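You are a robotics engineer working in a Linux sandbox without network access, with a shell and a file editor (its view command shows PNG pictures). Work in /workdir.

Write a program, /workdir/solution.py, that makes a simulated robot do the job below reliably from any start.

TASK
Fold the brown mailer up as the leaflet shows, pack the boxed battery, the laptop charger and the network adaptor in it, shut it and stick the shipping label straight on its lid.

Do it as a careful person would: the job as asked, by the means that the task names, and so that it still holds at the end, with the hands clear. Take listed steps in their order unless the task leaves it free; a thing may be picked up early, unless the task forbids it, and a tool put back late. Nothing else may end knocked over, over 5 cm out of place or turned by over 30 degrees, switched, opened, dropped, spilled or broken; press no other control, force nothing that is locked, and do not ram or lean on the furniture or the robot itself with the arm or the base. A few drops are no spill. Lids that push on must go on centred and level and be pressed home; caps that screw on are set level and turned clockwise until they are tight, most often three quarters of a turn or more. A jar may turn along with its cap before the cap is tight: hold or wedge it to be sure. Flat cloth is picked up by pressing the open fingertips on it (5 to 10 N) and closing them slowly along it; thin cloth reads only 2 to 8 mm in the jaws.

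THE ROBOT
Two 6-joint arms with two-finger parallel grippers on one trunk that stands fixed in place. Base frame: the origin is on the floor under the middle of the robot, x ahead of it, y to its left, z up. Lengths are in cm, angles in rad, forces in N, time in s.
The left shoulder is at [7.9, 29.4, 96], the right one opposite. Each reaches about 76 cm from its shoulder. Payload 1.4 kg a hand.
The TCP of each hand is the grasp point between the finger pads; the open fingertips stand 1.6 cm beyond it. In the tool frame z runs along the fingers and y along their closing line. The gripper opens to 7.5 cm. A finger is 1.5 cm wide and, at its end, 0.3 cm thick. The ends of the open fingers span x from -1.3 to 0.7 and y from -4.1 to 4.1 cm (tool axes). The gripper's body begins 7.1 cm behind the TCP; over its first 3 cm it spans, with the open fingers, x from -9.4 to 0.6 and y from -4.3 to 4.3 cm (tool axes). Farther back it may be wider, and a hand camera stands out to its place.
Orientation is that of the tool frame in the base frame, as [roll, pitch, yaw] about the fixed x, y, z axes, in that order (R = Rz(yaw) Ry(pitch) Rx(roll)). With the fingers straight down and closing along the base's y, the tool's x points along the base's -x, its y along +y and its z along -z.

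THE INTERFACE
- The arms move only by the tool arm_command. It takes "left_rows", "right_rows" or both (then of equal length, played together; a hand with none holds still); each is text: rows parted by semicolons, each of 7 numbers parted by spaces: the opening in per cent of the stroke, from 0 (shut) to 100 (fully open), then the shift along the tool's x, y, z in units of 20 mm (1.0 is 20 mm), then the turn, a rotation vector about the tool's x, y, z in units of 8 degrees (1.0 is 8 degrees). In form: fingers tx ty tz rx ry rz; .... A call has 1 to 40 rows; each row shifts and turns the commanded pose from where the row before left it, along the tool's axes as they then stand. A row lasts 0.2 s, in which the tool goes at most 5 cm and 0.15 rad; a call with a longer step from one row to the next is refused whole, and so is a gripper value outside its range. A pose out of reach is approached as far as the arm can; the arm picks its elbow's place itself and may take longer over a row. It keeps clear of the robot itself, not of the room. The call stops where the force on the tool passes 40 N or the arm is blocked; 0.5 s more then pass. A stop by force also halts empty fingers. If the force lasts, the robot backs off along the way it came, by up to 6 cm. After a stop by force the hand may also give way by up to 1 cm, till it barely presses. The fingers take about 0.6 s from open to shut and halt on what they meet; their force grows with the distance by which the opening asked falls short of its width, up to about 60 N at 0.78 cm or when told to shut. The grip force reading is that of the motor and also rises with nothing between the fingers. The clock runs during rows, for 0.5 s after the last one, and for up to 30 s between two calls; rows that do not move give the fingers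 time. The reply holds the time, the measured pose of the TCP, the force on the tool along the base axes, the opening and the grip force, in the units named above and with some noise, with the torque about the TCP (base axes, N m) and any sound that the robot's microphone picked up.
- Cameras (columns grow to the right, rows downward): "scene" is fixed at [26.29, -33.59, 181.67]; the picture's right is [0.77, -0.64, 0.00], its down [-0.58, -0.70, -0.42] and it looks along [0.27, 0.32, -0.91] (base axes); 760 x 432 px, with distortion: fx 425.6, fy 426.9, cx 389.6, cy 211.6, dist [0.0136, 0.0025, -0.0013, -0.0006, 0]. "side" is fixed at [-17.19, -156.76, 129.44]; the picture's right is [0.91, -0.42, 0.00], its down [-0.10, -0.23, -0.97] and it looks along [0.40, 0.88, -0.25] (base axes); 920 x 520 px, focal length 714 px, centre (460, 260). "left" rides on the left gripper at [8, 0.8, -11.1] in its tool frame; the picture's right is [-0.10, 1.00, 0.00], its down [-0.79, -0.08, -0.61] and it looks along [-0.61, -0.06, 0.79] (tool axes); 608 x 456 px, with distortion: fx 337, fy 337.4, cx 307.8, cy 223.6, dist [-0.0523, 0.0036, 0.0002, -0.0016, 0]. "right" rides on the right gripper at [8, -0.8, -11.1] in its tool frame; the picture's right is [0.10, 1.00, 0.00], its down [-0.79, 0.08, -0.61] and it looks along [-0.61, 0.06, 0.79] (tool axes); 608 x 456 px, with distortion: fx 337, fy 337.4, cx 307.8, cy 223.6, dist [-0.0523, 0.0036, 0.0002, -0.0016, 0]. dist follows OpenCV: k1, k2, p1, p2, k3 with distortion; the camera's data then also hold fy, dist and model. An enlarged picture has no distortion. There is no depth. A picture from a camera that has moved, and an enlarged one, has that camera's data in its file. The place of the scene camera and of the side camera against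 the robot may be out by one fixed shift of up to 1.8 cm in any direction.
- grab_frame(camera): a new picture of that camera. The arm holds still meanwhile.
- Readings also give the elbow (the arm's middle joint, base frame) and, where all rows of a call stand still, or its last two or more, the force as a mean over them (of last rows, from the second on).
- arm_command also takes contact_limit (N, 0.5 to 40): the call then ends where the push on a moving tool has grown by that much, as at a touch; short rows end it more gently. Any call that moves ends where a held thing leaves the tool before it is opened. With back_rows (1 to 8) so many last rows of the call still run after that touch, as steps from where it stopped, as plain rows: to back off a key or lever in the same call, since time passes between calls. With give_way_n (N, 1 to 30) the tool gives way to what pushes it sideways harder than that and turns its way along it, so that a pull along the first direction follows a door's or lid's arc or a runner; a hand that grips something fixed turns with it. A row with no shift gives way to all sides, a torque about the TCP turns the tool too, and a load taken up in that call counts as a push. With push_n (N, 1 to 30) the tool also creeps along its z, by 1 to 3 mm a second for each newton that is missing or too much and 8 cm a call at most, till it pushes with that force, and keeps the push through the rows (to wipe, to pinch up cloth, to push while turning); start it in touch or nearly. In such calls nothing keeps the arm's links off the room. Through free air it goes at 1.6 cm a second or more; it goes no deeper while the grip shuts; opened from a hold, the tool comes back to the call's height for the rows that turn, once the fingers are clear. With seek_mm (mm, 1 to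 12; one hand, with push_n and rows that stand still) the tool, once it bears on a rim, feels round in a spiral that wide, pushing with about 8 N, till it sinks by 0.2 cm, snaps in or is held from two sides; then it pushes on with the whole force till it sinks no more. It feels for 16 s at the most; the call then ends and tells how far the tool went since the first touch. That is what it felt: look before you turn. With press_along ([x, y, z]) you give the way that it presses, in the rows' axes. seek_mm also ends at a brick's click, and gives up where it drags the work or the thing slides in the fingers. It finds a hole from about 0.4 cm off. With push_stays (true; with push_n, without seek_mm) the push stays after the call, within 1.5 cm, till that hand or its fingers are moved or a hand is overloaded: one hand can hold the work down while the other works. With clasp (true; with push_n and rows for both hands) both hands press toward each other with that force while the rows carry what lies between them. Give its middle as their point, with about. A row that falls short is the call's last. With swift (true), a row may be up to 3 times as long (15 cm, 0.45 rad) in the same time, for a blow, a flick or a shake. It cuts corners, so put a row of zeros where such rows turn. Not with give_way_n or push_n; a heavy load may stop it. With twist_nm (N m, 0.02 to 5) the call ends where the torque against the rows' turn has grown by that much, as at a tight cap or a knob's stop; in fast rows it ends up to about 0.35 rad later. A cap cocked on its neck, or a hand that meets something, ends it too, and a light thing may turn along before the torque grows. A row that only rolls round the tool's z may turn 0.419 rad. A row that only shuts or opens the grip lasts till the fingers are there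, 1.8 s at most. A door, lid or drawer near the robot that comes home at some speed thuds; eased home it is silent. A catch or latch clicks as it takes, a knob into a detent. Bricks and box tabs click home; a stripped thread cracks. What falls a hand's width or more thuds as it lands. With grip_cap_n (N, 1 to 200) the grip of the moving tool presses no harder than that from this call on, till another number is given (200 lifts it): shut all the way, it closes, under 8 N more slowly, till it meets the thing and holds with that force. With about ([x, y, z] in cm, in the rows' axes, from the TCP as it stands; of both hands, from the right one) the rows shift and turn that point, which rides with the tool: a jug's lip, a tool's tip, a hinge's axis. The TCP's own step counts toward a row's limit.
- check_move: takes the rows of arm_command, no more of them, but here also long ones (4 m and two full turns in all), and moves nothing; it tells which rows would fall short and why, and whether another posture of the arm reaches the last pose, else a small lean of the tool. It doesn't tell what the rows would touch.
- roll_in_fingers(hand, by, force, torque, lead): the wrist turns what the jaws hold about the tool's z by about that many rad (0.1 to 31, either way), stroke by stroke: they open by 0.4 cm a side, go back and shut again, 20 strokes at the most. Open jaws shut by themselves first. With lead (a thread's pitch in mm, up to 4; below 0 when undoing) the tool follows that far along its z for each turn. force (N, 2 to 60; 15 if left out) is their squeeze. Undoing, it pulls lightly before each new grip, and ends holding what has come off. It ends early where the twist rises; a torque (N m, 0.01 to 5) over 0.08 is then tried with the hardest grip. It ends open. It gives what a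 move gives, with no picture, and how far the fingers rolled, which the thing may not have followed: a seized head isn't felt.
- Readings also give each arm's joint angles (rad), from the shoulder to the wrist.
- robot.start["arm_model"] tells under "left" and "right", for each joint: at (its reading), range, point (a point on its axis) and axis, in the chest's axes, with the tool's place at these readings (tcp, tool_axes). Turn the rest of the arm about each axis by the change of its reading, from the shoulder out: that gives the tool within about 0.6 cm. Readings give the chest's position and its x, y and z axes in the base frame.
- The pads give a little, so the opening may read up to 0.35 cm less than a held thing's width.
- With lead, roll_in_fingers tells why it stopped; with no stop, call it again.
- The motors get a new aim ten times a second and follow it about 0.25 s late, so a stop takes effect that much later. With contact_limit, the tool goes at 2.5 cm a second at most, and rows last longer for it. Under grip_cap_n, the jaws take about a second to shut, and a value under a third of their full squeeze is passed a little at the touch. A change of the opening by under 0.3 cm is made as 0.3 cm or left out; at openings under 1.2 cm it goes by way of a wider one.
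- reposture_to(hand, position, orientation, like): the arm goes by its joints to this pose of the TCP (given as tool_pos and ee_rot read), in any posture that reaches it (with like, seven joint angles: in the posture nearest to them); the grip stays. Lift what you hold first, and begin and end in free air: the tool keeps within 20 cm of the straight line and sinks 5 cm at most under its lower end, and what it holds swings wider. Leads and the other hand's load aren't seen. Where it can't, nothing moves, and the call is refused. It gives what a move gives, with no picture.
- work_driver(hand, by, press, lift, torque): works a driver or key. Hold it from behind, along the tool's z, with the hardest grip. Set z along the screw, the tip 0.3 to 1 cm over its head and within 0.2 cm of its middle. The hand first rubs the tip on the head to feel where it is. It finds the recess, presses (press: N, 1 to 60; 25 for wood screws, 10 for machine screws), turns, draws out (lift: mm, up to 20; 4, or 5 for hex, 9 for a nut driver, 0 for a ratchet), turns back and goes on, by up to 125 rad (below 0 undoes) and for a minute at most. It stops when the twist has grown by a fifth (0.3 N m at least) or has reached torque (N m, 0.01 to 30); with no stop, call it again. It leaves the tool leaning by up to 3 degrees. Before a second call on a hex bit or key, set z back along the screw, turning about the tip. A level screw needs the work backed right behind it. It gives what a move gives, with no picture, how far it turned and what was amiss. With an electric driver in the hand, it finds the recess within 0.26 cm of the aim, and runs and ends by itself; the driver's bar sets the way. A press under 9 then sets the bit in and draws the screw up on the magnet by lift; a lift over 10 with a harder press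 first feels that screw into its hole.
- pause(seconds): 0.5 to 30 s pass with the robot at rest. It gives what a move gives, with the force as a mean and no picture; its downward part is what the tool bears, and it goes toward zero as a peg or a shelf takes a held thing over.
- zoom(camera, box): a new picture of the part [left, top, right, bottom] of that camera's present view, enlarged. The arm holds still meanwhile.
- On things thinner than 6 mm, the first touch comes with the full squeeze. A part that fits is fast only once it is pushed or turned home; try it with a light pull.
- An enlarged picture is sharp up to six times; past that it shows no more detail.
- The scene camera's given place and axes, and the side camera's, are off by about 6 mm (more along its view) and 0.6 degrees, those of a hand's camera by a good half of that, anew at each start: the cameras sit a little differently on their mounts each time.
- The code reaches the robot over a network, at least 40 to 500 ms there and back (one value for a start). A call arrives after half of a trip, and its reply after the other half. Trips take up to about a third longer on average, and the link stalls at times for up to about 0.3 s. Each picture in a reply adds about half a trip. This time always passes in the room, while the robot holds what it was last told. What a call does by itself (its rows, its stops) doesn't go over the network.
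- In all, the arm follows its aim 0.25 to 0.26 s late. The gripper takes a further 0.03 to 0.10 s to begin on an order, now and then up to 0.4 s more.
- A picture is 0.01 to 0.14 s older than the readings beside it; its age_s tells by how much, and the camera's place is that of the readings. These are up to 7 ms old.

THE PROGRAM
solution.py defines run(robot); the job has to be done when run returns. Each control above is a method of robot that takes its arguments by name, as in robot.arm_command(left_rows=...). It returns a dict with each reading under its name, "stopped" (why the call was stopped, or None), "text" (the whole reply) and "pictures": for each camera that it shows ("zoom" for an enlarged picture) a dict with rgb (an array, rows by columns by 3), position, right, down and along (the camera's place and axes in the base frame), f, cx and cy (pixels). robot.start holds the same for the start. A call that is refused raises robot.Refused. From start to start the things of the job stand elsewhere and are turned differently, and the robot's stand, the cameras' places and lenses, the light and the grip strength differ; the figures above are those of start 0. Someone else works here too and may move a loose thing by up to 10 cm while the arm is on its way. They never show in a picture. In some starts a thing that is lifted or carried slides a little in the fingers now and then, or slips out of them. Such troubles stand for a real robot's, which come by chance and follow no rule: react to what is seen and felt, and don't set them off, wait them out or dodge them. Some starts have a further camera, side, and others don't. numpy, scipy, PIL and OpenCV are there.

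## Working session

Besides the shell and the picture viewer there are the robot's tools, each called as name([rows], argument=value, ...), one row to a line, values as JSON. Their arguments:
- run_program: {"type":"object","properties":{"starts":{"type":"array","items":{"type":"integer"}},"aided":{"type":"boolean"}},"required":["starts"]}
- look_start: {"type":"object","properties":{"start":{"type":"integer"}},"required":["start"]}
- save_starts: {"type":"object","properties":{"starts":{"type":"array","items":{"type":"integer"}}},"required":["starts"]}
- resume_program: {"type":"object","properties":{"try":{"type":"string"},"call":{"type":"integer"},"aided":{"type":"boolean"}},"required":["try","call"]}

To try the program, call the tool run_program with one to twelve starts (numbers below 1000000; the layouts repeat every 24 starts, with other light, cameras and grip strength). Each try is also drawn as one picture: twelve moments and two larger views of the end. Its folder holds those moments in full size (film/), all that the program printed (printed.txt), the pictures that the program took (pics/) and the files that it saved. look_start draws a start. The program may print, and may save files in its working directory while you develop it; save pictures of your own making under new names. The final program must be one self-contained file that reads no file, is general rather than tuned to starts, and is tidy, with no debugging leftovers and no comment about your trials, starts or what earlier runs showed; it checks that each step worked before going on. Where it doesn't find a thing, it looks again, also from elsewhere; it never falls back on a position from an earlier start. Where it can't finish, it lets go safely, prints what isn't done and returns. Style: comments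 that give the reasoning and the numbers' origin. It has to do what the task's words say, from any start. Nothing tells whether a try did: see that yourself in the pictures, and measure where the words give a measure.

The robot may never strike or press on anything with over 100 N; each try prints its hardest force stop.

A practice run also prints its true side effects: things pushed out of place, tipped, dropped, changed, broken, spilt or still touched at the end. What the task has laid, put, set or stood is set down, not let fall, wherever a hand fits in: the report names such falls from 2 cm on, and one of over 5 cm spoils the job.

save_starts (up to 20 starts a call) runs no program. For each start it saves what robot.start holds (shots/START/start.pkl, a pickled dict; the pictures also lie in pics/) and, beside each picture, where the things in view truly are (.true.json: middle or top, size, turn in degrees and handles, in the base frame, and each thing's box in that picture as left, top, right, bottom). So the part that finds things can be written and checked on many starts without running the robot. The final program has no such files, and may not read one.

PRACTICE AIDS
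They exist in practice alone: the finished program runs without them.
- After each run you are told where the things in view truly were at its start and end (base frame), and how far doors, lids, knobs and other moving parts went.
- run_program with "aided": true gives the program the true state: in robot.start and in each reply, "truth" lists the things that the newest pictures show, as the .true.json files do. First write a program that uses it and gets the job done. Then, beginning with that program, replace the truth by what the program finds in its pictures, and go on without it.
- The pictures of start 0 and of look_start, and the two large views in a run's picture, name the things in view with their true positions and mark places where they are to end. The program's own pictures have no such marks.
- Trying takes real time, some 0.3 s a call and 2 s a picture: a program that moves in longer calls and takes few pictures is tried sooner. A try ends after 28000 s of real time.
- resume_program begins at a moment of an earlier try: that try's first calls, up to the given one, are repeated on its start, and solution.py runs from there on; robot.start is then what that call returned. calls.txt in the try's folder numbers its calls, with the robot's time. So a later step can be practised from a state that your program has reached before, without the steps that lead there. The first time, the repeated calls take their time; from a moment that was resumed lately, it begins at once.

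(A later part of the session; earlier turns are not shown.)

```bash
cd /workdir; cat src/56_place* src/60_fold*
```

```text
# ---------------------------------------------------------------------------
# Making room: before each step the mailer is brought to a place where the
# hands can do that step, and the items are moved out of their way
# ---------------------------------------------------------------------------
PIVOT = pose(p=(0, 3, 0))  # the blank needs the least room when it turns about this point
NOTCH = np.array([12.9, 12.55, 0.1])  # between a back ear and a wing, where the gap is 2.6 cm wide


def low_rim(angles):
    rim = rim_of(mailer_parts(pose(), angles))[::2]
    return rim[rim[:, 2] < 9]


def work_balls(B, needs):
    """The arms at the poses that a step needs (pairs of a side and a pose), and their room to the joints' ends."""
    solved = [(side, *solve_arm(side, B @ mirror(side, T))) for side, T in needs]
    return (np.vstack([arm_balls(side, q, hand_balls(side, 20)) for side, q, _ in solved]),
            15 * min(room for _, _, room in solved))


def best_place(cell, needs, lenience=0.0):
    """The place with the best margins for a step, and what it is worth; the present one if that is nearly as good."""
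    floor, planes, rim = Floor(cell, cell.fixtures()), planes_of(cell.fixtures()), low_rim(cell.angles)

    def worth(B):
        # The front crease has to lie on the table. A finger that starts just off the table would catch on its edge.
        margin = min(floor.gap(apply(B, rim)), floor.inside(apply(B, [(-10, -4.9, 0), (10, -4.9, 0)])) + 1.5)
        if cell.angles["front"] < 10:
            margin = min(margin, abs(floor.inside(apply(B, (0, -12.9, 0)))) + 0.6)
        if margin > 0:
            balls, room = work_balls(B, needs)
            margin = min(margin, room, gap_to_trunk(balls) + 1.5, gaps(balls, planes).min())
        return min(margin, 3) - 0.02 * np.linalg.norm((level(B) - (41, 0, -math.pi / 2)) * (1, 1, 20))

    here = worth(cell.B)
    if here > 2 - lenience:
        return cell.B, here
    places = [flat_pose(x, y, rad(yaw), TABLE_Z) for x in np.arange(36, 46, 1.5) for y in np.arange(-10, 18, 2.5)
              for yaw in range(-110, -64, 7)]
    best = max(places, key=worth)
    return (cell.B, here) if here > worth(best) - 0.7 - lenience else (best, worth(best))


def notches(B, signs):
    return {side: apply(B, NOTCH * (sign, 1, 1)) for side, sign in zip(SIDES, signs)}


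def slide_path(cell, goal):
    """Closely spaced poses that take the mailer to the goal, past the feeder and the leaflet."""
    floor, rim, flat = Floor(cell, cell.fixtures()), low_rim(cell.angles), cell.angles["front"] < 20
    start, end = level(cell.B @ PIVOT), level(goal @ PIVOT)

    def pose_at(node):
        return flat_pose(*node, TABLE_Z) @ inv(PIVOT)

    def margin(node):
        B = pose_at(node)
        least = min(floor.gap(apply(B, rim)), floor.inside(apply(B, (0, 6 * flat, 0))) - 2)
        if not flat:
            return least
        tips = np.array(list(notches(B, (1, -1)).values()))
        reach = cdist(tips[:, :2], [s[:2] for s in SHOULDER.values()])
        return min(least, floor.inside(tips) - 0.5, floor.gap(tips) - 3,
                   66 - min(reach.diagonal().max(), reach[::-1].diagonal().max()))

    def line(a, b):
        return np.linspace(a, b, math.ceil(np.linalg.norm((b - a)[:2]) / 1.4 + abs(b - a)[2] / 0.09) + 1)[1:]

    turn = wrap(end[2] - start[2])
    for wanted, turn in itertools.product((2.5, 1.2, 0.4), (turn, turn - math.copysign(2 * math.pi, turn))):
        end[2] = start[2] + turn
        tight = [margin(start), margin(end)]

        def free(node):
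            return margin(node) > min(wanted, *(g - 0.6 + 0.1 * np.linalg.norm((node - e) * (1, 1, 15))
                                                for g, e in zip(tight, (start, end))))

        spots = [np.array([x, y, start[2] + turn * t]) for x in range(36, 57, 4) for y in range(-12, 13, 4)
                 for t in np.linspace(0, 1, 2 + int(abs(turn) / 0.7))]
        route = cheapest_route([start, end] + list(filter(free, spots)), (1, 1, 15), lambda a, b: all(map(free, line(a, b))))
        if route:
            return [cell.B] + [pose_at(node) for a, b in zip(route, route[1:]) for node in line(a, b)]
    raise Trouble("there is no room to slide the mailer")


def slide_blank(cell, path):
    """The fingertips of both hands stand in the blank's two notches and take it along, as far as they can reach."""
    best = ((1, 0), None)
    for signs in ((1, -1), (-1, 1)):
        options = {side: [] for side in SIDES}
        for side, turn in itertools.product(SIDES, (0, 45, -45, 90, -90)):
            rate, points = cell.rater(side, 0, ["mailer"]), np.array([notches(B, signs)[side] for B in path])
            ways = [unit(points[min(k + 2, len(path) - 1)] - points[max(k - 2, 0)] + 1e-6) for k in range(len(path))]
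            poses = [trailing(side, point, way, turn) for point, way in zip(points, ways)]
            options[side].append((poses, ways, [rate([T]) for T in poses],
                                  [arm_balls(side, solve_arm(side, T)[0], hand_balls(side, 0))[::2] for T in poses]))
        for left, right in itertools.product(*options.values()):
            apart = [gap_between(a, b) - 6 for a, b in zip(left[3], right[3])]
            margins = np.minimum.accumulate(np.min([left[2], right[2], apart], 0))
            count = int((margins > 0.8).sum())
            if (count, margins[count - 1]) > best[0]:
                best = ((count, margins[count - 1]), {s: list(zip(*o[:2]))[:count] for s, o in zip(SIDES, (left, right))})
    (count, _), track = best
    if count < 2:
        raise Trouble("the hands can't reach the blank")
    note("slide", count, len(path), "%.1f" % best[0][1])
    arms, blank = cell.arms, mailer_parts(cell.B, {})
    for side in SIDES:
        cell.go(side, shifted(track[side][0][0], UP * 4), 0)
    if cell.look_down(corners_of(blank)).agreement(blank, "card", 0.7)[1] > 0.5:
        arms.move_both(lambda s: [shifted(track[s][0][0], UP)], 5)
        level_push = {s: arms.settle(s) * (1, 1, 0) for s in SIDES}
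        arms.move_both(lambda s: [(track[s][0][0], level_push[s] - UP * force) for force in (0, 6)], 5)
        [say(Hand(cell, s), "down") for s in SIDES]
        # They have to bear on the table, or they would ride over the card. The push ahead makes up for their drag.
        arms.move_both(lambda s: [(T, 4 * (way - UP)) for T, way in track[s] + track[s][-1:] * 2], 8)
        cell.B = path[count - 1]
        [say(Hand(cell, s), "slid") for s in SIDES]
        arms.move_both(lambda s: [arms.at(s), shifted(arms.at(s), UP * 5)], 6)
    for side in SIDES:
        cell.go_home(side)


def slide_by_wall(cell, path, side):
    hand = Hand(cell, side)
    pinch(hand)
    held = on_front_wall(88)
    cell.arms.move(side, [B @ mirror(side, shifted(held, UP * 0.2)) for B in path + path[-1:] * 2], 8)
    cell.B = path[-1]
    hand.move([(held, -15 * UP)])


def make_room(cell, needs, holder=None):
    cell.needs, slides = needs, 0
    for _ in range(12):
        # A slide ends within about 1 cm and 4 degrees, so there is no use in asking for the very best place.
        goal, worth = best_place(cell, needs, 0.4 * min(slides, 3))
        if goal is not cell.B or worth < 1.5: note("place", pp(cell.B), "->", pp(goal), "%.1f" % worth)
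        path = [goal] if goal is cell.B else slide_path(cell, goal)
        balls = work_balls(goal, needs)[0]
        swept = [(slab, B @ T) for B in path for slab, T in mailer_parts(pose(), cell.angles) if T[2, 3] < 9]
        busy = Floor(cell, swept, balls[balls[:, 2] - balls[:, 3] < TABLE_Z + 3.5])
        in_the_way = [name for name, T in cell.items.items() if busy.gap(rim_of(item_parts(name, T))) < 1.2]
        try:
            if in_the_way:
                unpinch(cell)
                # The ends of the blank and the hands that fold them will need this much.
                wanted = Floor(cell, [(block(68, 32, 1), goal), (block(40, 30, 1), goal @ pose(p=Y * 15))])
                name = max(in_the_way, key=lambda name: len(pick_options(cell, name, cell.items[name])) > 0)
                note("aside", name, pp(cell.items[name]))
                put_aside(cell, name, busy, wanted)
                locate(cell, name)
                continue
            if goal is cell.B:
                return
            slides += 1
            if cell.angles["front"] < 20:
                slide_blank(cell, path)
            else:
                slide_by_wall(cell, path, cell.pinching or holder or "left")
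        except Trouble as trouble:
            note("again", trouble)
            cell.back_off()
            for name in set(ITEM_SIZES) - set(cell.packed):
                locate(cell, name)
        inspect(cell, [])
    raise Trouble("could not make room for the hands")


# ---------------------------------------------------------------------------
# Leaflet step 2: the front and back walls
# ---------------------------------------------------------------------------
HOLD_BACK_WALL = tool((4, 8, 0.3), (-35, 10, 10))
HOLD_MIDDLE = tool((1, 0, 0.3), (-11, 3, 17))
HOLD_END = tool((7, 0.5, 0.3), (-35, 8, 80))
HOLD_INNER_WALL = tool((20.5, 0, 0.3), (-40, 0, 90))
FRONT_LEANS = {0: (-16, 35, 90), 90: (-22, 40, 90)}
FRONT_UP = Fold("front", "front", (5, -10.5, -0.5), FRONT_LEANS, 26)
FRONT_OVER = Fold("front", "front", (-4, -10.9, -0.5), FRONT_LEANS, 24)
# The back wall is raised by the flap's edge, with the side of a finger 2.8 cm above its tip.
BACK_UP = Fold("back", "flap", (8.7, 24.5, -0.9), {12: (-42, 34, -15), 60: (-62, 22, -15), 100: (-55, 5, -15)},
               28, tip=np.array([0.3, 0, -1.2]))


def at_front_edge(angle, radius=17.02):
    """An open finger's pad against the front edge, which swings about the back crease."""
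    point = (4, 4.9 - radius * math.cos(rad(angle)), radius * math.sin(rad(angle)) + 0.05)
    return one_finger(point, (-6, 13 - 0.3 * angle, 92), 45, -Y)


def crack(hand):
    """No finger gets under flat card, but a rubber pad pressed against its edge lifts it by friction.
    That bends the back crease, after which the front edge stays clear of the table."""
    def rising(angle, force):
        force = np.interp(angle, (3, 12, 30, 45), (6, force, force, min(force, 9)))
        return at_front_edge(angle), rot(-X * rad(angle)) @ (0, force, 2)

    before = at_front_edge(0, 18.2)
    # A stiff crease needs more friction, but too hard a push would buckle a soft blank.
    for force in (7, 11, 12, 11, 12):
        hand.go(shifted(before, UP * 3), 45, margin=1.5)
        # The joints' friction takes up some 3 N, so it needs more to be sure that the tip is right down.
        hand.move([before, (before, -8 * UP), (before, -8 * UP)], 4)
        hand.move([(at_front_edge(0), (0, 2, -7)), (at_front_edge(0), (0, 7, -6)), (at_front_edge(0), (0, 7, -3))], 3)
        say(hand, "edge")
        # Once the edge has slipped off the pad, nothing stands against the push and the hand runs ahead.
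        for angles in ((3, 9, 15, 21), (27, 33, 39, 45, 45)):
            if np.linalg.norm(hand.lag()) < 1.8:
                hand.move([rising(angle, force) for angle in angles], 12)
                say(hand, "a%d" % angles[-1])
        if np.linalg.norm(hand.lag()) < 1.8:
            return hand.move([at_front_edge(45), at_front_edge(25, 18.5), at_front_edge(14, 19)], 8)
        note("slip")
        hand.move([shifted(hand.aim, UP * 3)], 8)
    raise Trouble("the front edge slips off the finger")


def raise_front(cell, hand, count):
    holder = hand.other
    holder.press(HOLD_BACK_WALL, 20)
    holder.move([(HOLD_BACK_WALL, (0, -4, -21))])
    crack(hand)
    before = tool((5, -13.8, 0.5), FRONT_LEANS[0])
    hand.move([shifted(before, UP * 2.5), before], 8, 0)
    hand.move([shifted(before, Y * 3.2)], 4)
    holder.draw_off(UP * 4)
    holder.move([shifted(HOLD_MIDDLE, UP * 5), shifted(HOLD_MIDDLE, UP * 1.5)])
    holder.move([HOLD_MIDDLE, (HOLD_MIDDLE, -20 * UP)], 4)
    say(hand, "under")
    hand.move(FRONT_UP.sweep((5, 0.5), (30, 1.2), (60, 1)), 5)
    FRONT_UP.lead(hand, 60, 90, ([0], [1]))
    say(hand, "apex")
    hand.move(FRONT_UP.sweep((90, 1), (35, 0)), 10)
    cell.angles.update(front=45, back=12)
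    hand.leave((2, -3, 3))
    holder.draw_off(UP * 3)
    holder.press(HOLD_END, 20, above=3)


def raise_back(cell, hand, count):
    hand.other.press(HOLD_END, 20, above=3) if hand.other.aim[2, 3] > 6 else None
    first = BACK_UP.pose(9)
    hand.go(shifted(first, (4, 0, 3)), 0)
    hand.move([shifted(first, X * 4), first], 5)
    hand.move(BACK_UP.sweep((9, 0), (30, 1), (70, 1)), 11)
    say(hand, "apex", BACK_UP.tip)
    hand.move(BACK_UP.sweep((70, 1), (33, 0)))
    cell.angles["back"] = 36
    hand.leave(X * 7)
    hand.other.draw_off((3, 0, 3))
    hand.other.press(HOLD_INNER_WALL, 25, 100, 3)


def behind_lid(back, lid, panel, point, lean, moment, drag=0.0):
    F = panel_frames({"back": back, "lid": lid})[panel]
    return tool(apply(F, (*point, -0.5)), lean), (F[:3, 2] - drag * F[:3, 1]) * moment / (point[1] - 4.9)


# Past upright the lid would take the bend in place of the back crease, so the finger slides down to the wall.
BACK_OVER = [behind_lid(*row) for row in (
    (104, 10, "flap", (6.5, 23.5), (-42, -8, -15), 30), (112, 8, "lid", (6, 19.5), (-37, -12, -15), 30, 0.4),
    (122, 4, "lid", (5, 15), (-33, -12, -15), 30, 0.4), (131, 0, "back", (3, 11.6), (-28, -12, -15), 30, 0.4),
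    (138, 0, "back", (3, 11.4), (-28, -8, -15), 50), (144, 0, "back", (3, 11.4), (-28, -4, -15), 90))]
BACK_EASED = [behind_lid(*row) for row in (
    (130, 0, "back", (3, 11.4), (-28, -8, -15), 20), (112, 0, "lid", (5, 15), (-33, -12, -15), 10),
    (95, 0, "flap", (6.5, 23.5), (-42, -8, -15), 3), (70, 0, "flap", (8, 23.5), (-55, 0, -15), 0))]


def get_behind_lid(cell, hand):
    """Come in from the side, behind the leaning lid; gives the angle at which the finger then stands."""
    angle = min(cell.angles["back"] + cell.angles["lid"] * 0.6 - 10, 70)
    hand.go(shifted(BACK_UP.pose(angle), X * 7), 0)
    hand.move([BACK_UP.pose(angle)], 10)
    return angle


def hold_inner_wall(holder):
    if np.linalg.norm(holder.aim - HOLD_INNER_WALL) > 3:
        holder.press(HOLD_INNER_WALL, 25, 100)


def overbend_back(cell, hand, count):
    hold_inner_wall(hand.other)
    angle = get_behind_lid(cell, hand)
    hand.move(BACK_UP.sweep((angle, 0), (90, 1), (105, 1)))
    hand.move(BACK_OVER, 8)
    cell.arms.wait(4)  # a crease goes on yielding for some seconds
    say(hand, "apex")
    hand.move(BACK_EASED, 12)
    cell.angles.update(back=80, lid=2)
    hand.leave(X * 10)


def overbend_front(cell, hand, count):
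    hold_inner_wall(hand.other)
    angle = max(cell.angles["front"] - 25, 10)
    hand.go(shifted(FRONT_OVER.pose(angle), (0, -2.5, 1)), 0, margin=1.5)
    hand.move(FRONT_OVER.sweep((angle, 0), (90, 1), (133, 1.3)), 12)
    hand.move(FRONT_OVER.sweep((133, 1.3), (143, 3.3)), 8)
    cell.arms.wait(4)
    say(hand, "apex")
    hand.move(FRONT_OVER.sweep((143, 2), (70, 0)))
    cell.angles["front"] = 82
    hand.leave((0, -2, 5))


def wall_needs(side):
    return ([(side, T) for T in (at_front_edge(0, 18.2), FRONT_UP.pose(0), shifted(BACK_UP.pose(9), X * 4),
                                 BACK_UP.pose(35), FRONT_OVER.pose(20), BACK_OVER[-1][0])]
            + [(OTHER[side], T) for T in (HOLD_BACK_WALL, HOLD_END, HOLD_INNER_WALL)])

def fold_walls(cell):
    hand = Hand(cell, max(SIDES, key=lambda side: best_place(cell, wall_needs(side))[1]))
    make_room(cell, wall_needs(hand.side))
    fold_until(cell, "raise the front wall", dict(front=28, back=4), [], lambda n: raise_front(cell, hand, n))
    fold_until(cell, "raise the back wall", dict(back=18), ["lid"], lambda n: raise_back(cell, hand, n))
    fold_until(cell, "set the back wall", dict(back=66, lid=-20), ["flap", "left back ear", "right back ear"], lambda n: overbend_back(cell, hand, n))
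    fold_until(cell, "set the front wall", dict(front=70), [], lambda n: overbend_front(cell, hand, n))
    hand.other.leave(UP * 4)


# ---------------------------------------------------------------------------
# Leaflet steps 3 to 5: ears, outer walls, inner walls. One hand holds the
# mailer by its front wall or by its lid, which also keeps that wall upright.
# ---------------------------------------------------------------------------
WAY_OFF = {"front": (1, -0.5, 6), "lid": (9.5, 0, 1.5)}


def on_front_wall(angle):
    return tool(on_panel("front", (6, -9.1, 0), {"front": angle}), rot(X * rad(90 - angle)) @ axes(-20, 0, 90))


def on_lid(lid, back=89):
    """Pinching the lid's edge, between its hinge and the wing."""
    turned = panel_frames({"back": back, "lid": lid})["lid"] @ inv(panel_frames({"back": 90})["lid"])
    return turned @ tool((7.8, 4.9, 12), (-63, -1, -90))


def pinch(hand, panel="front"):
    """Take hold of the front wall or the lid, stand it upright, and press the mailer on the table with it."""
    cell = hand.cell
    if (cell.pinching, cell.pinched) == (hand.side, panel):
        return
    unpinch(cell)
    if panel == "front":
        T, held, angles = on_front_wall(cell.angles["front"]), (on_front_wall(88), -15 * UP), {"front": 88}
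    else:
        T, held, angles = on_lid(cell.angles["lid"], cell.angles["back"]), (on_lid(0), -10 * UP), {"back": 88, "lid": 0}
    hand.go(shifted(T, WAY_OFF[panel]), 55, margin=1.5)
    hand.move([T], 10)
    hand.set_opening(0, 4, grip_cap_n=200)
    cell.pinching, cell.pinched = hand.side, panel
    if not 0.1 < cell.arms.width(hand.side) < 0.5:
        raise Trouble("the %s is not between the fingers" % panel)
    hand.move([held[0], held], 8)
    cell.angles.update(angles)


def unpinch(cell):
    if cell.pinching:
        hand, cell.pinching = Hand(cell, cell.pinching), None
        hand.move([hand.aim])
        hand.set_opening(45)
        hand.leave(WAY_OFF[cell.pinched])
        inspect(cell, ["front"] if cell.pinched == "front" else ["back", "lid"])


def ear_fold(wall):
    y, lean = (-6.8, (-58, 15, -10)) if wall == "front" else (6.8, (-55, 35, -30))
    return Fold("right %s ear" % wall, "right %s ear" % wall, (13.1, y, -0.6), {0: lean}, 9, UPRIGHT)


def fold_ear(cell, hand, wall, count):
    pinch(hand.other, "front" if wall == "front" else "lid")
    name = hand.own(wall + " ear")
    fold, first = ear_fold(wall), min(cell.angles[name] - 25, 45)
    hand.go(shifted(fold.pose(first), (3, 0, 1)), 0, margin=1.5)
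    hand.move(fold.sweep((first, 0), (first + 45, 1), (90, 1), (138, 1 + 0.5 * count)), 6)
    cell.arms.wait(3)
    say(hand, "apex")
    hand.move(fold.sweep((138, 1), (65, 0)), 10)
    cell.angles[name] = 85
    hand.leave((6, 0, 3))


def fold_ears(cell, hand, walls):
    make_room(cell, end_needs(hand.side) + [(hand.other.side, shifted(on_lid(0), WAY_OFF["lid"]))], hand.other.side)
    for wall in walls:
        fold_until(cell, "fold in the %s %s ear" % (hand.side, wall), {hand.own(wall + " ear"): 60}, [],
                   lambda n: fold_ear(cell, hand, wall, n))


def behind_end_wall(outer, roll, y, lean=(-52, 20, -8), force=0.0, opening=0):
    """The inner finger on the outside of the inner wall, near its end; roll is the bend of the two top creases."""
    F = panel_frames({"right outer": outer, "right top": roll / 2, "right inner": roll / 2})["right inner"]
    point = apply(F, (np.interp(roll, (10, 60), (23.3, 22.6)), y, -0.5))
    point[2] = max(point[2], 0.5)
    return one_finger(point, lean, opening, -X), F[:3, 2] * force, opening


def rolling(outer, roll, force=0.0):
    """The fingers open as they roll the inner wall over, so that one of them stays outside the outer wall."""
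    share, upright = np.interp(roll, (10, 90), (0, 1)), np.interp(outer, (45, 90), (0, 1))
    return behind_end_wall(outer, roll, 0.8 + 1.2 * share, (-52 + 32 * share * upright, 28 + 5 * (upright + share), 8 * share - 8),
                           force, np.clip((roll - 10) * 2.5, 0, 100))


def raise_end_wall(cell, hand, count):
    """The holding hand lifts the whole mailer a little, so that a finger gets under the flat wall."""
    holder, under = hand.other, behind_end_wall(0, 0, -2)[0]
    pinch(holder)
    hand.go(shifted(under, (4, 0, 3)), 0, margin=1.5)
    hand.move([shifted(under, X * 4)], 8)
    held = holder.aim
    holder.move([held, shifted(held, UP * (3.8 + count))], 6)
    hand.move([under], 10)
    holder.move([held, (held, -15 * UP)], 5)
    say(hand, "under")
    hand.move([behind_end_wall(a, 0, -2, force=1.3) for a in range(5, 96, 10)], 8)
    cell.arms.wait(2)
    say(hand, "apex")
    hand.move([behind_end_wall(a, 0, -2) for a in range(85, 24, -10)])
    cell.angles[hand.own("outer")] = 36
    hand.leave((4, 0, 1))


def straighten_back(cell, hand):
    angle = get_behind_lid(cell, hand)
    hand.move(BACK_UP.sweep((angle, 0), (96, 0.6)))
    say(hand, "apex", BACK_UP.tip)
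    hand.move(BACK_UP.sweep((96, 0.5), (72, 0)))
    cell.angles["back"] = 84
    hand.leave(X * 10)


def astride_end_wall(angle, reach, push=(0, 0, 0), opening=None, tx=0):
    """One finger outside the upright outer wall, the other on the inner wall, which hangs from its top
    at an angle below level, at some reach from there."""
    x, _, z = np.array([9.63, 0, 7.45]) + rot(-Y * rad(angle)) @ (-reach, 0, 0.15)
    opening = opening or (10.47 - x) / STROKE
    return one_finger((x, 2.5, z), (tx, 40, 0), opening, -X), push, opening


def below_end_wall(outer, force=0.0):
    """The outer one of the open fingers on the outside of the outer wall."""
    F = panel_frames({"right outer": outer})["right outer"]
    lean = between(outer, (70, 90), ((-52, 28, -8), (-25, 38, 0)))
    return one_finger(apply(F, (15.7, 2, -0.3)), lean, 100, X), F[:3, 2] * force


def roll_end_wall(cell, hand):
    first = max(cell.angles[hand.own("outer")] - 22, 8)
    if cell.angles[hand.own("top")] + cell.angles[hand.own("inner")] < 50:
        hand.go(shifted(rolling(first, 0)[0], (4, 0, 0.5)), 0, margin=1.5)
        hand.move([rolling(a, 0) for a in np.linspace(first, 40, 4)] + [rolling(a, 5, 1.3) for a in range(55, 96, 10)], 10)
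        say(hand, "up")
        hand.move([rolling(90, roll, 2.5) for roll in range(10, 101, 10)], 6)
    else:
        # A wall that has sprung open again stands half rolled; pushed by its end, it would jam on the ears.
        hand.go(shifted(below_end_wall(first)[0], (5, 0, 1)), 100, margin=1.5)
        hand.move([below_end_wall(a, a / 30) for a in np.linspace(first, 90, 8)], 6)
    say(hand, "rolled")
    hand.move([astride_end_wall(*row) for row in (
        (15, 4.5, (0, 0, -3), 80, -10), (25, 4.4, (-1, 0, -4), 67), (45, 4.6, (-2, 0, -4)),
        (58, 5, (-2, 0, -3)), (70, 5, (-1, 0, -2)), (80, 4.9), (90, 4.9))], 3)


def lock_end_wall(cell, hand, count):
    # The ear of a leaning back wall stands so high that it keeps the tab from its slot, and lifting the mailer
    # has let that wall sag. Once one end is locked, it holds the front wall and mostly the back wall too.
    first = cell.angles[hand.other.own("outer")] < 80
    pinch(hand.other, "front" if first or cell.angles["back"] > 84 else "lid")
    if first and (count == 0 or cell.angles["back"] < 83):
        straighten_back(cell, hand)
    cell.arms.clicked = False
    T = astride_end_wall(90, 5.2)[0]
    # A wall that is down but not locked stays where it is by friction.
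    if cell.angles[hand.own("outer")] > 80 and cell.angles[hand.own("top")] + cell.angles[hand.own("inner")] > 160:
        hand.go(T @ pose(p=-UP * 9), 40, margin=1.5)
        hand.move([T], 6)
    else:
        roll_end_wall(cell, hand)
    # Right down, the two walls and the ears between them read 0.85 cm. Low fingers have the most leverage for that.
    for _ in range(3):
        hand.set_opening(0, 4)
        shut = cell.arms.width(hand.side)
        say(hand, "shut")
        if not 1.1 < shut < 2.2:
            break
        hand.move([hand.aim] * 2 + [shifted(T, -0.3 * UP)] * 2, 4, (shut + 0.6) / STROKE)
    if not 0.5 < shut < 1.6 or np.linalg.norm(hand.lag()) > 2:
        raise Trouble("the end wall is not between the fingers")
    # The tab drops into its slot once the wall's top is pressed down (by the palm) and the walls are squeezed.
    hand.move([T] * 3, opening=22)
    snug = (shut + 0.06) / STROKE
    for force, opening in ((5, 22), (5, snug), (28, snug), (28, 22), (28, shut / STROKE), (28, 22), (32, snug), (32, snug - 2)):
        hand.move([(T, wrench(T, -force * UP, np.array([0.3, 0, -7.0])))] * 2, opening=opening)
        if cell.arms.clicked:
            break
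    say(hand, "locked %s" % force)
    hand.set_opening(22)
    hand.move([T])
    hand.set_opening(40, 2)
    cell.angles.update({hand.own(part): 90 for part in ("outer", "top", "inner", "front ear", "back ear")})
    hand.leave(T[:3, 2] * -9)


def end_needs(side):
    return [(OTHER[side], on_front_wall(88))] + [(side, T) for T in (
        shifted(ear_fold("front").pose(-25), (3, 0, 1)), shifted(ear_fold("back").pose(-25), (3, 0, 1)),
        shifted(behind_end_wall(0, 0, -2)[0], X * 4), shifted(rolling(15, 0)[0], X * 4), astride_end_wall(90, 5)[0])]


def raise_end(cell, hand):
    make_room(cell, end_needs(hand.side), hand.other.side)
    fold_until(cell, "raise the %s wall" % hand.side, {hand.own("outer"): 18}, ["back"], lambda n: raise_end_wall(cell, hand, n))


def roll_end(cell, hand):
    def look():
        # A click vouches for the inner wall, which is hard to see.
        inspect(cell, ["back", *map(hand.own, ("outer",) if cell.arms.clicked else ("outer", "top", "inner"))])

    leaning = [(hand.side, T) for T in (shifted(BACK_UP.pose(60), X * 7), BACK_UP.pose(96)) if cell.angles["back"] < 85]
    make_room(cell, end_needs(hand.side) + leaning, hand.other.side)
    until(cell, "lock the %s wall" % hand.side, lambda: cell.arms.clicked and cell.angles[hand.own("outer")] > 80,
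          lambda n: lock_end_wall(cell, hand, n), look, 6)
```

```bash
cd /workdir; cat src/53_items* src/90_run*; cat src/25_body*
```

```text
# ---------------------------------------------------------------------------
# Handling the battery, the charger and the adaptor
# ---------------------------------------------------------------------------
GRIP_FORCE = 20  # enough for their weight, and gentle on the battery's carton
# The hand's camera sees the whole of an item from here (given in the frame of the grasp).
OVER_GRASP = pose(p=(4, 0, -12))


class Floor:
    """How far each point of the table lies from some parts and balls, seen from above."""

    def __init__(self, cell, parts, balls=()):
        self.table, free = cell.table, np.ones((280, 280), np.uint8)
        for slab, T in parts:
            cv2.fillConvexPoly(free, cv2.convexHull(self.pixels(apply(T, slab.corners))), 0)
        for ball in balls:
            cv2.circle(free, self.pixels(ball).tolist(), math.ceil(2 * ball[3]), 0, -1)
        self.map = cv2.distanceTransform(free, cv2.DIST_L2, 5) / 2

    @staticmethod
    def pixels(points):
        return np.int32(np.clip(np.round((points[..., :2] + (0, 70)) * 2), 0, 279))

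    def gap(self, points):
        u, v = self.pixels(points).T
        return float(self.map[v, u].min())

    def inside(self, points):
        """How far points lie from the table's edge."""
        x0, x1, y0, y1 = self.table
        return min((points[..., :2] - (x0, y0)).min(), ((x1, y1) - points[..., :2]).min())


def rim_of(parts):
    return np.vstack([apply(T, slab.rim) for slab, T in parts])


def other_items(cell, name):
    return [part for other, T in cell.items.items() if other != name for part in item_parts(other, T)]


def same_way_round(T, like):
    return T if T[:3, 0] @ like[:3, 0] > 0 else T @ flat_pose(0, 0, math.pi)


def locate(cell, name):
    """Look for an item where it was, and else all over the table."""
    if name in cell.items:
        last = cell.items.pop(name)
        view = cell.look_down(square_round(last, 22))
        mask_known(cell, view)
        T = find_item(view, name, last[:2, 3], 13)
        if T is not None:
            cell.items[name] = same_way_round(T, last)
            return
    if cell.pinching:
        unpinch(cell)
    look_for(cell, lambda: name in cell.items, lambda view: survey(cell, view, [name]))
    if name not in cell.items:
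        raise Trouble("the %s is nowhere to be seen" % name)


def grasps(name):
    """Across the item's middle, with the fingertips 0.7 cm above its underside; a slight lean is best."""
    return [(flat_pose(0, 0, turn) @ tool((0, 0, 0.7), (-lean, 0, 90)), abs(lean - 15) * 0.02)
            for lean in range(-10, 41, 10) for turn in (0, math.pi)]


def wide_enough(name):
    return min(100, (ITEM_SIZES[name][1] + 2.4) / STROKE)


def pick_options(cell, name, T):
    """(margin, side, grasp) for the ways in which an item that lies at T can be picked up."""
    options = []
    for side in SIDES:
        rate = cell.rater(side, wide_enough(name), [name])
        for G, cost in grasps(name):
            margin = rate([T @ G, shifted(T @ G, UP * 3), T @ G @ OVER_GRASP])
            if margin > 0.6:
                options.append((min(margin, 2.5) - cost, side, G))
    return sorted(options, key=lambda option: -option[0])


def trailing(side, point, way, turn):
    """Shut fingertips at a point, on their way over the table. As far as the reach allows they trail the wrist,
    which is 25.6 cm from them: ahead of it they would dig in."""
    out = (point - SHOULDER[side]) * (1, 1, 0)
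    wrist = out + 8 * way
    back = (out - wrist * min(1, 47 / np.linalg.norm(wrist))) / 25.6
    down = math.sqrt(max(1 - back @ back, 0.2))
    return tool(point, frame(back - UP * down, -out) @ rot(UP * rad(turn)))


def nudge(cell, name):
    """Push an item that can't be grasped where it lies a little way toward a place where it can."""
    T, (length, width, _) = cell.items[name], ITEM_SIZES[name]
    floor, best = Floor(cell, cell.fixtures() + mailer_parts(cell.B, cell.angles)), (0.3, None)
    for heading in np.radians(np.arange(0, 360, 30)):
        way = rot(UP * heading) @ X
        behind = 1 / max(abs(way[0]) / length * 2, abs(way[1]) / width * 2)
        after = T @ pose(p=way * 6)
        rim = rim_of(item_parts(name, after))
        if floor.inside(rim) < 2 or floor.gap(rim) < 1:
            continue
        points = apply(T, [UP * 0.6 - way * (behind + 2.5), UP * 0.6 + way * (6 - behind)])
        nearer = min(np.linalg.norm((T[:3, 3] - s)[:2]) for s in SHOULDER.values()) \
            - min(np.linalg.norm((after[:3, 3] - s)[:2]) for s in SHOULDER.values())
        worth = 0.1 * nearer + max([option[0] for option in pick_options(cell, name, after)], default=0)
        for side, turn in itertools.product(SIDES, (0, 90, -90)):
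            poses = [trailing(side, point, T[:3, :3] @ way / 2, turn) for point in points]
            margin = cell.rater(side, 0, [name])([shifted(poses[0], UP * 4), *poses])
            if margin > 0.5 and min(margin, 1.5) + worth > best[0]:
                best = (min(margin, 1.5) + worth, side, poses)
    if best[1] is None:
        raise Trouble("the %s is out of reach" % name)
    _, side, (start, end) = best
    cell.go(side, shifted(start, UP * 4), 0)
    cell.arms.move(side, [start, end, end, blend(end, start, 0.4), shifted(blend(end, start, 0.4), UP * 4)], 5)
    cell.go_home(side)


def pick_up(cell, name, side, G):
    """Grasp and lift an item, after a last look from close by."""
    arms, last = cell.arms, cell.items[name]
    cell.go(side, last @ G @ OVER_GRASP, wide_enough(name))
    T = find_item(cell.look_from(side), name, last[:2, 3], 4)
    if T is None or np.linalg.norm(same_way_round(T, last) - last) > 2.5:
        raise Trouble("the %s is not where it was" % name)
    cell.items[name] = same_way_round(T, last)
    T = cell.items[name] @ G
    arms.move(side, [T @ pose(p=-UP * 3)], 10)
    push = arms.settle(side)
    view = cell.look_from(side)
    audit_item(cell, "pick", [view], name, cell.items[name], refit_item([view], name, cell.items[name]))
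    T = refit_item([view], name, cell.items[name]) @ G
    arms.move(side, [(T @ pose(p=-UP * 3), push)] * 2 + [(T, push)], 6)
    if arms.lag(side)[2] < -0.9:
        raise Trouble("a finger has come down on the %s" % name)
    arms.set_opening(side, 0, 7, grip_cap_n=GRIP_FORCE)
    say(Hand(cell, side), "grip " + name)
    if min(abs(arms.width(side) + 0.15 - size) for size in ITEM_SIZES[name][1:]) > 0.5:
        raise Trouble("the %s is not between the fingers" % name)
    cell.holding = side
    del cell.items[name]
    arms.move(side, [shifted(T, UP * 2.8)], 6, carrying=True)


def as_load(name, G):
    return placed(inv(G), np.column_stack([rim_of(item_parts(name, pose()))[::2],
                                           np.full(len(ITEM_SLABS[name].rim[::2]), ITEM_SIZES[name][2] / 2)]))


def let_go(cell, side, opening):
    cell.holding = None
    cell.arms.set_opening(side, opening)
    cell.arms.move(side, [shifted(cell.arms.aim[side], UP * 9)], 7)


def put_aside(cell, name, busy, wanted):
    """Move an item to a handy place off the busy floor and, if that can be, off the floor that will be wanted."""
    T, options = cell.items[name], pick_options(cell, name, cell.items[name])
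    if not options:
        return nudge(cell, name)
    taken = Floor(cell, cell.fixtures() + other_items(cell, name))
    spots = []
    for x, y, yaw in itertools.product(range(24, 62, 3), range(-57, 58, 3), np.radians((0, 45, 90, 135))):
        spot = flat_pose(x, y, yaw, TABLE_Z)
        rim = rim_of(item_parts(name, spot))
        room = min(busy.gap(rim), taken.gap(rim) - 1.5, busy.inside(rim))
        if room > 2:
            spots.append((min(room, 4) + min(wanted.gap(rim), 2) - 0.05 * np.linalg.norm(spot - T), spot))
    for _, spot in sorted(spots, key=lambda spot: -spot[0])[:150]:
        # It has to be easy to pick up again.
        if max([option[0] for option in pick_options(cell, name, spot)], default=0) < 1.8:
            continue
        for (_, side, G), goal in itertools.product(options[:8], (spot, spot @ flat_pose(0, 0, math.pi))):
            if cell.rater(side, wide_enough(name), [name])([goal @ G, shifted(goal @ G, UP * 9)]) > 1:
                pick_up(cell, name, side, G)
                cell.go(side, shifted(goal @ G, UP * 2.8), margin=1.8, speed=14, load=as_load(name, G))
                cell.arms.move(side, [goal @ G] * 2, 5, carrying=True)
                let_go(cell, side, wide_enough(name))
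                cell.items[name] = goal
                return cell.go_home(side)
    raise Trouble("there is no place for the %s" % name)


# ---------------------------------------------------------------------------
# The job
# ---------------------------------------------------------------------------
def get_ready(cell):
    for tries_left in (2, 1, 0):
        try:
            look_round(cell)
            calibrate(cell)
            # With the scene camera put right, everything is measured again.
            return look_round(cell)
        except Trouble as trouble:
            note("again", trouble)
            if not tries_left:
                raise
            cell.back_off()


def fold_in_ears(cell):
    fold_ears(cell, Hand(cell, "left"), ("front", "back"))
    fold_ears(cell, Hand(cell, "right"), ("back", "front"))


def fold_ends(cell):
    """A locked end makes the mailer too stiff to get under the other one, so both are raised first."""
    for side in ("right", "left"):
        raise_end(cell, Hand(cell, side))
    for side in ("left", "right"):
        roll_end(cell, Hand(cell, side))


def pack_all(cell):
    open_wide(cell)
    for name in BERTHS:
        pack(cell, name)


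STEPS = {"find the things": get_ready, "fold up the front and back walls": fold_walls, "fold in the ears": fold_in_ears,
         "fold and lock the end walls": fold_ends, "pack the three items": pack_all, "shut the mailer": close_up,
         "stick on the label": stick_label}


def run(robot):
    cell, todo = Cell(robot), list(STEPS)
    try:
        while todo:
            STEPS[todo[0]](cell)
            del todo[0]
    except (Trouble, robot.Refused) as trouble:
        print("Stopped: %s. Not done: %s." % (trouble, "; ".join(todo)))
        cell.back_off()
    else:
        print("The mailer is folded, packed, shut and labelled.")


# ---------------------------------------------------------------------------
# The robot's shape as balls (x, y, z, radius), for keeping clear of things
# ---------------------------------------------------------------------------
def ball_row(a, b, radius, gap=None):
    a, b = np.array(a, float), np.array(b, float)
    n = math.ceil(np.linalg.norm(b - a) / (gap or radius)) + 1
    return np.column_stack([np.linspace(a, b, n), np.full(n, radius)])


def finger_balls():
    """One finger with its pad at y = 0: a triangular plate that thickens toward the hand."""
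    rows = []
    for z in (1.45, 1.0, 0.5, 0.0, -0.6, -1.2, -2.0, -2.8, -3.6, -4.4, -5.3):
        r = np.interp(z, (-5.7, -1.2, 1.6), (2.5, 0.7, 0.3)) / 2
        back = np.interp(z, (-5.5, -3.9, 1.6), (-9.4, -5.5, -0.5))
        rows.append(ball_row((0.65 - r, r, z), (back + r, r, z), r, max(0.6, 1.5 * r)))
    return np.vstack(rows)


FINGER = finger_balls()
PALM = np.vstack([ball_row((-0.6, y, -7.6), (-8.2, y, -7.6), 1.35, 1.9) for y in (-3.1, -1.0, 1.0, 3.1)]
                 + [ball_row((-4.4, 0, -10.5), (-4.4, 0, -14.5), 3.2, 2.0),
                    ball_row((-8.6, 0, -9.8), (-8.6, 0, -10.2), 1.5),
                    ball_row((-1.0, 0, -11.5), (7.0, 0, -11.5), 0.8, 1.2)])


def hand_balls(side, opening):
    """In the tool's frame; opening in per cent."""
    one = FINGER + (0, opening * 0.0375, 0, 0)
    camera = [[8.5, 0.8 if side == "left" else -0.8, -11.6, 2.0]]
    return np.vstack([one, one * (1, -1, 1, 1), PALM, camera])


def placed(T, balls):
    return np.column_stack([apply(T, balls[:, :3]), balls[:, 3]])


WRIST = np.vstack([ball_row((0, 0, -1.5), (0, 0, 0), 3.4), ball_row((-3.0, 0, 0), (-7.0, 0, 0), 3.3)])
WRIST_LINK = np.vstack([ball_row((0, -1.5, 0), (0, 1.5, 0), 3.8), ball_row((-2.5, 0, 2.0), (-4.5, 0, 5.0), 3.0)])
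FOREARM = ball_row((-6.0, 0, 3.0), (-6.0, 0, 22.0), 3.4)


UPPER_ARM = ball_row((0, 0, 0), (0, 0, 26.4), 5.5)


def arm_balls(side, q, hand):
    """Hand (given in the tool's frame), wrist and forearm in the base frame."""
    frames = chain(side, q)
    wrist = pose(frames[3][:3, :3], frames[4][:3, 3])
    return np.vstack([placed(frames[6], hand), placed(wrist, WRIST),
                      placed(frames[3], WRIST_LINK), placed(frames[2], FOREARM)])


def gap_between(a, b):
    return (cdist(a[:, :3], b[:, :3]) - a[:, 3:] - b[:, 3]).min()


def gap_to_trunk(balls):
    """The slab that carries the arms and the arms' feet, as large as check_move takes them."""
    x, y, z, r = balls.T
    slab = np.hypot(np.maximum(x - 16, 0), np.maximum(np.maximum(z - 86, 78 - z), 0))
    foot = np.hypot(np.maximum(np.hypot(x - 6, abs(y) - 30) - 13, 0), np.maximum(np.maximum(z - 94, 80 - z), 0))
    return (np.minimum(slab, foot) - r).min()
```

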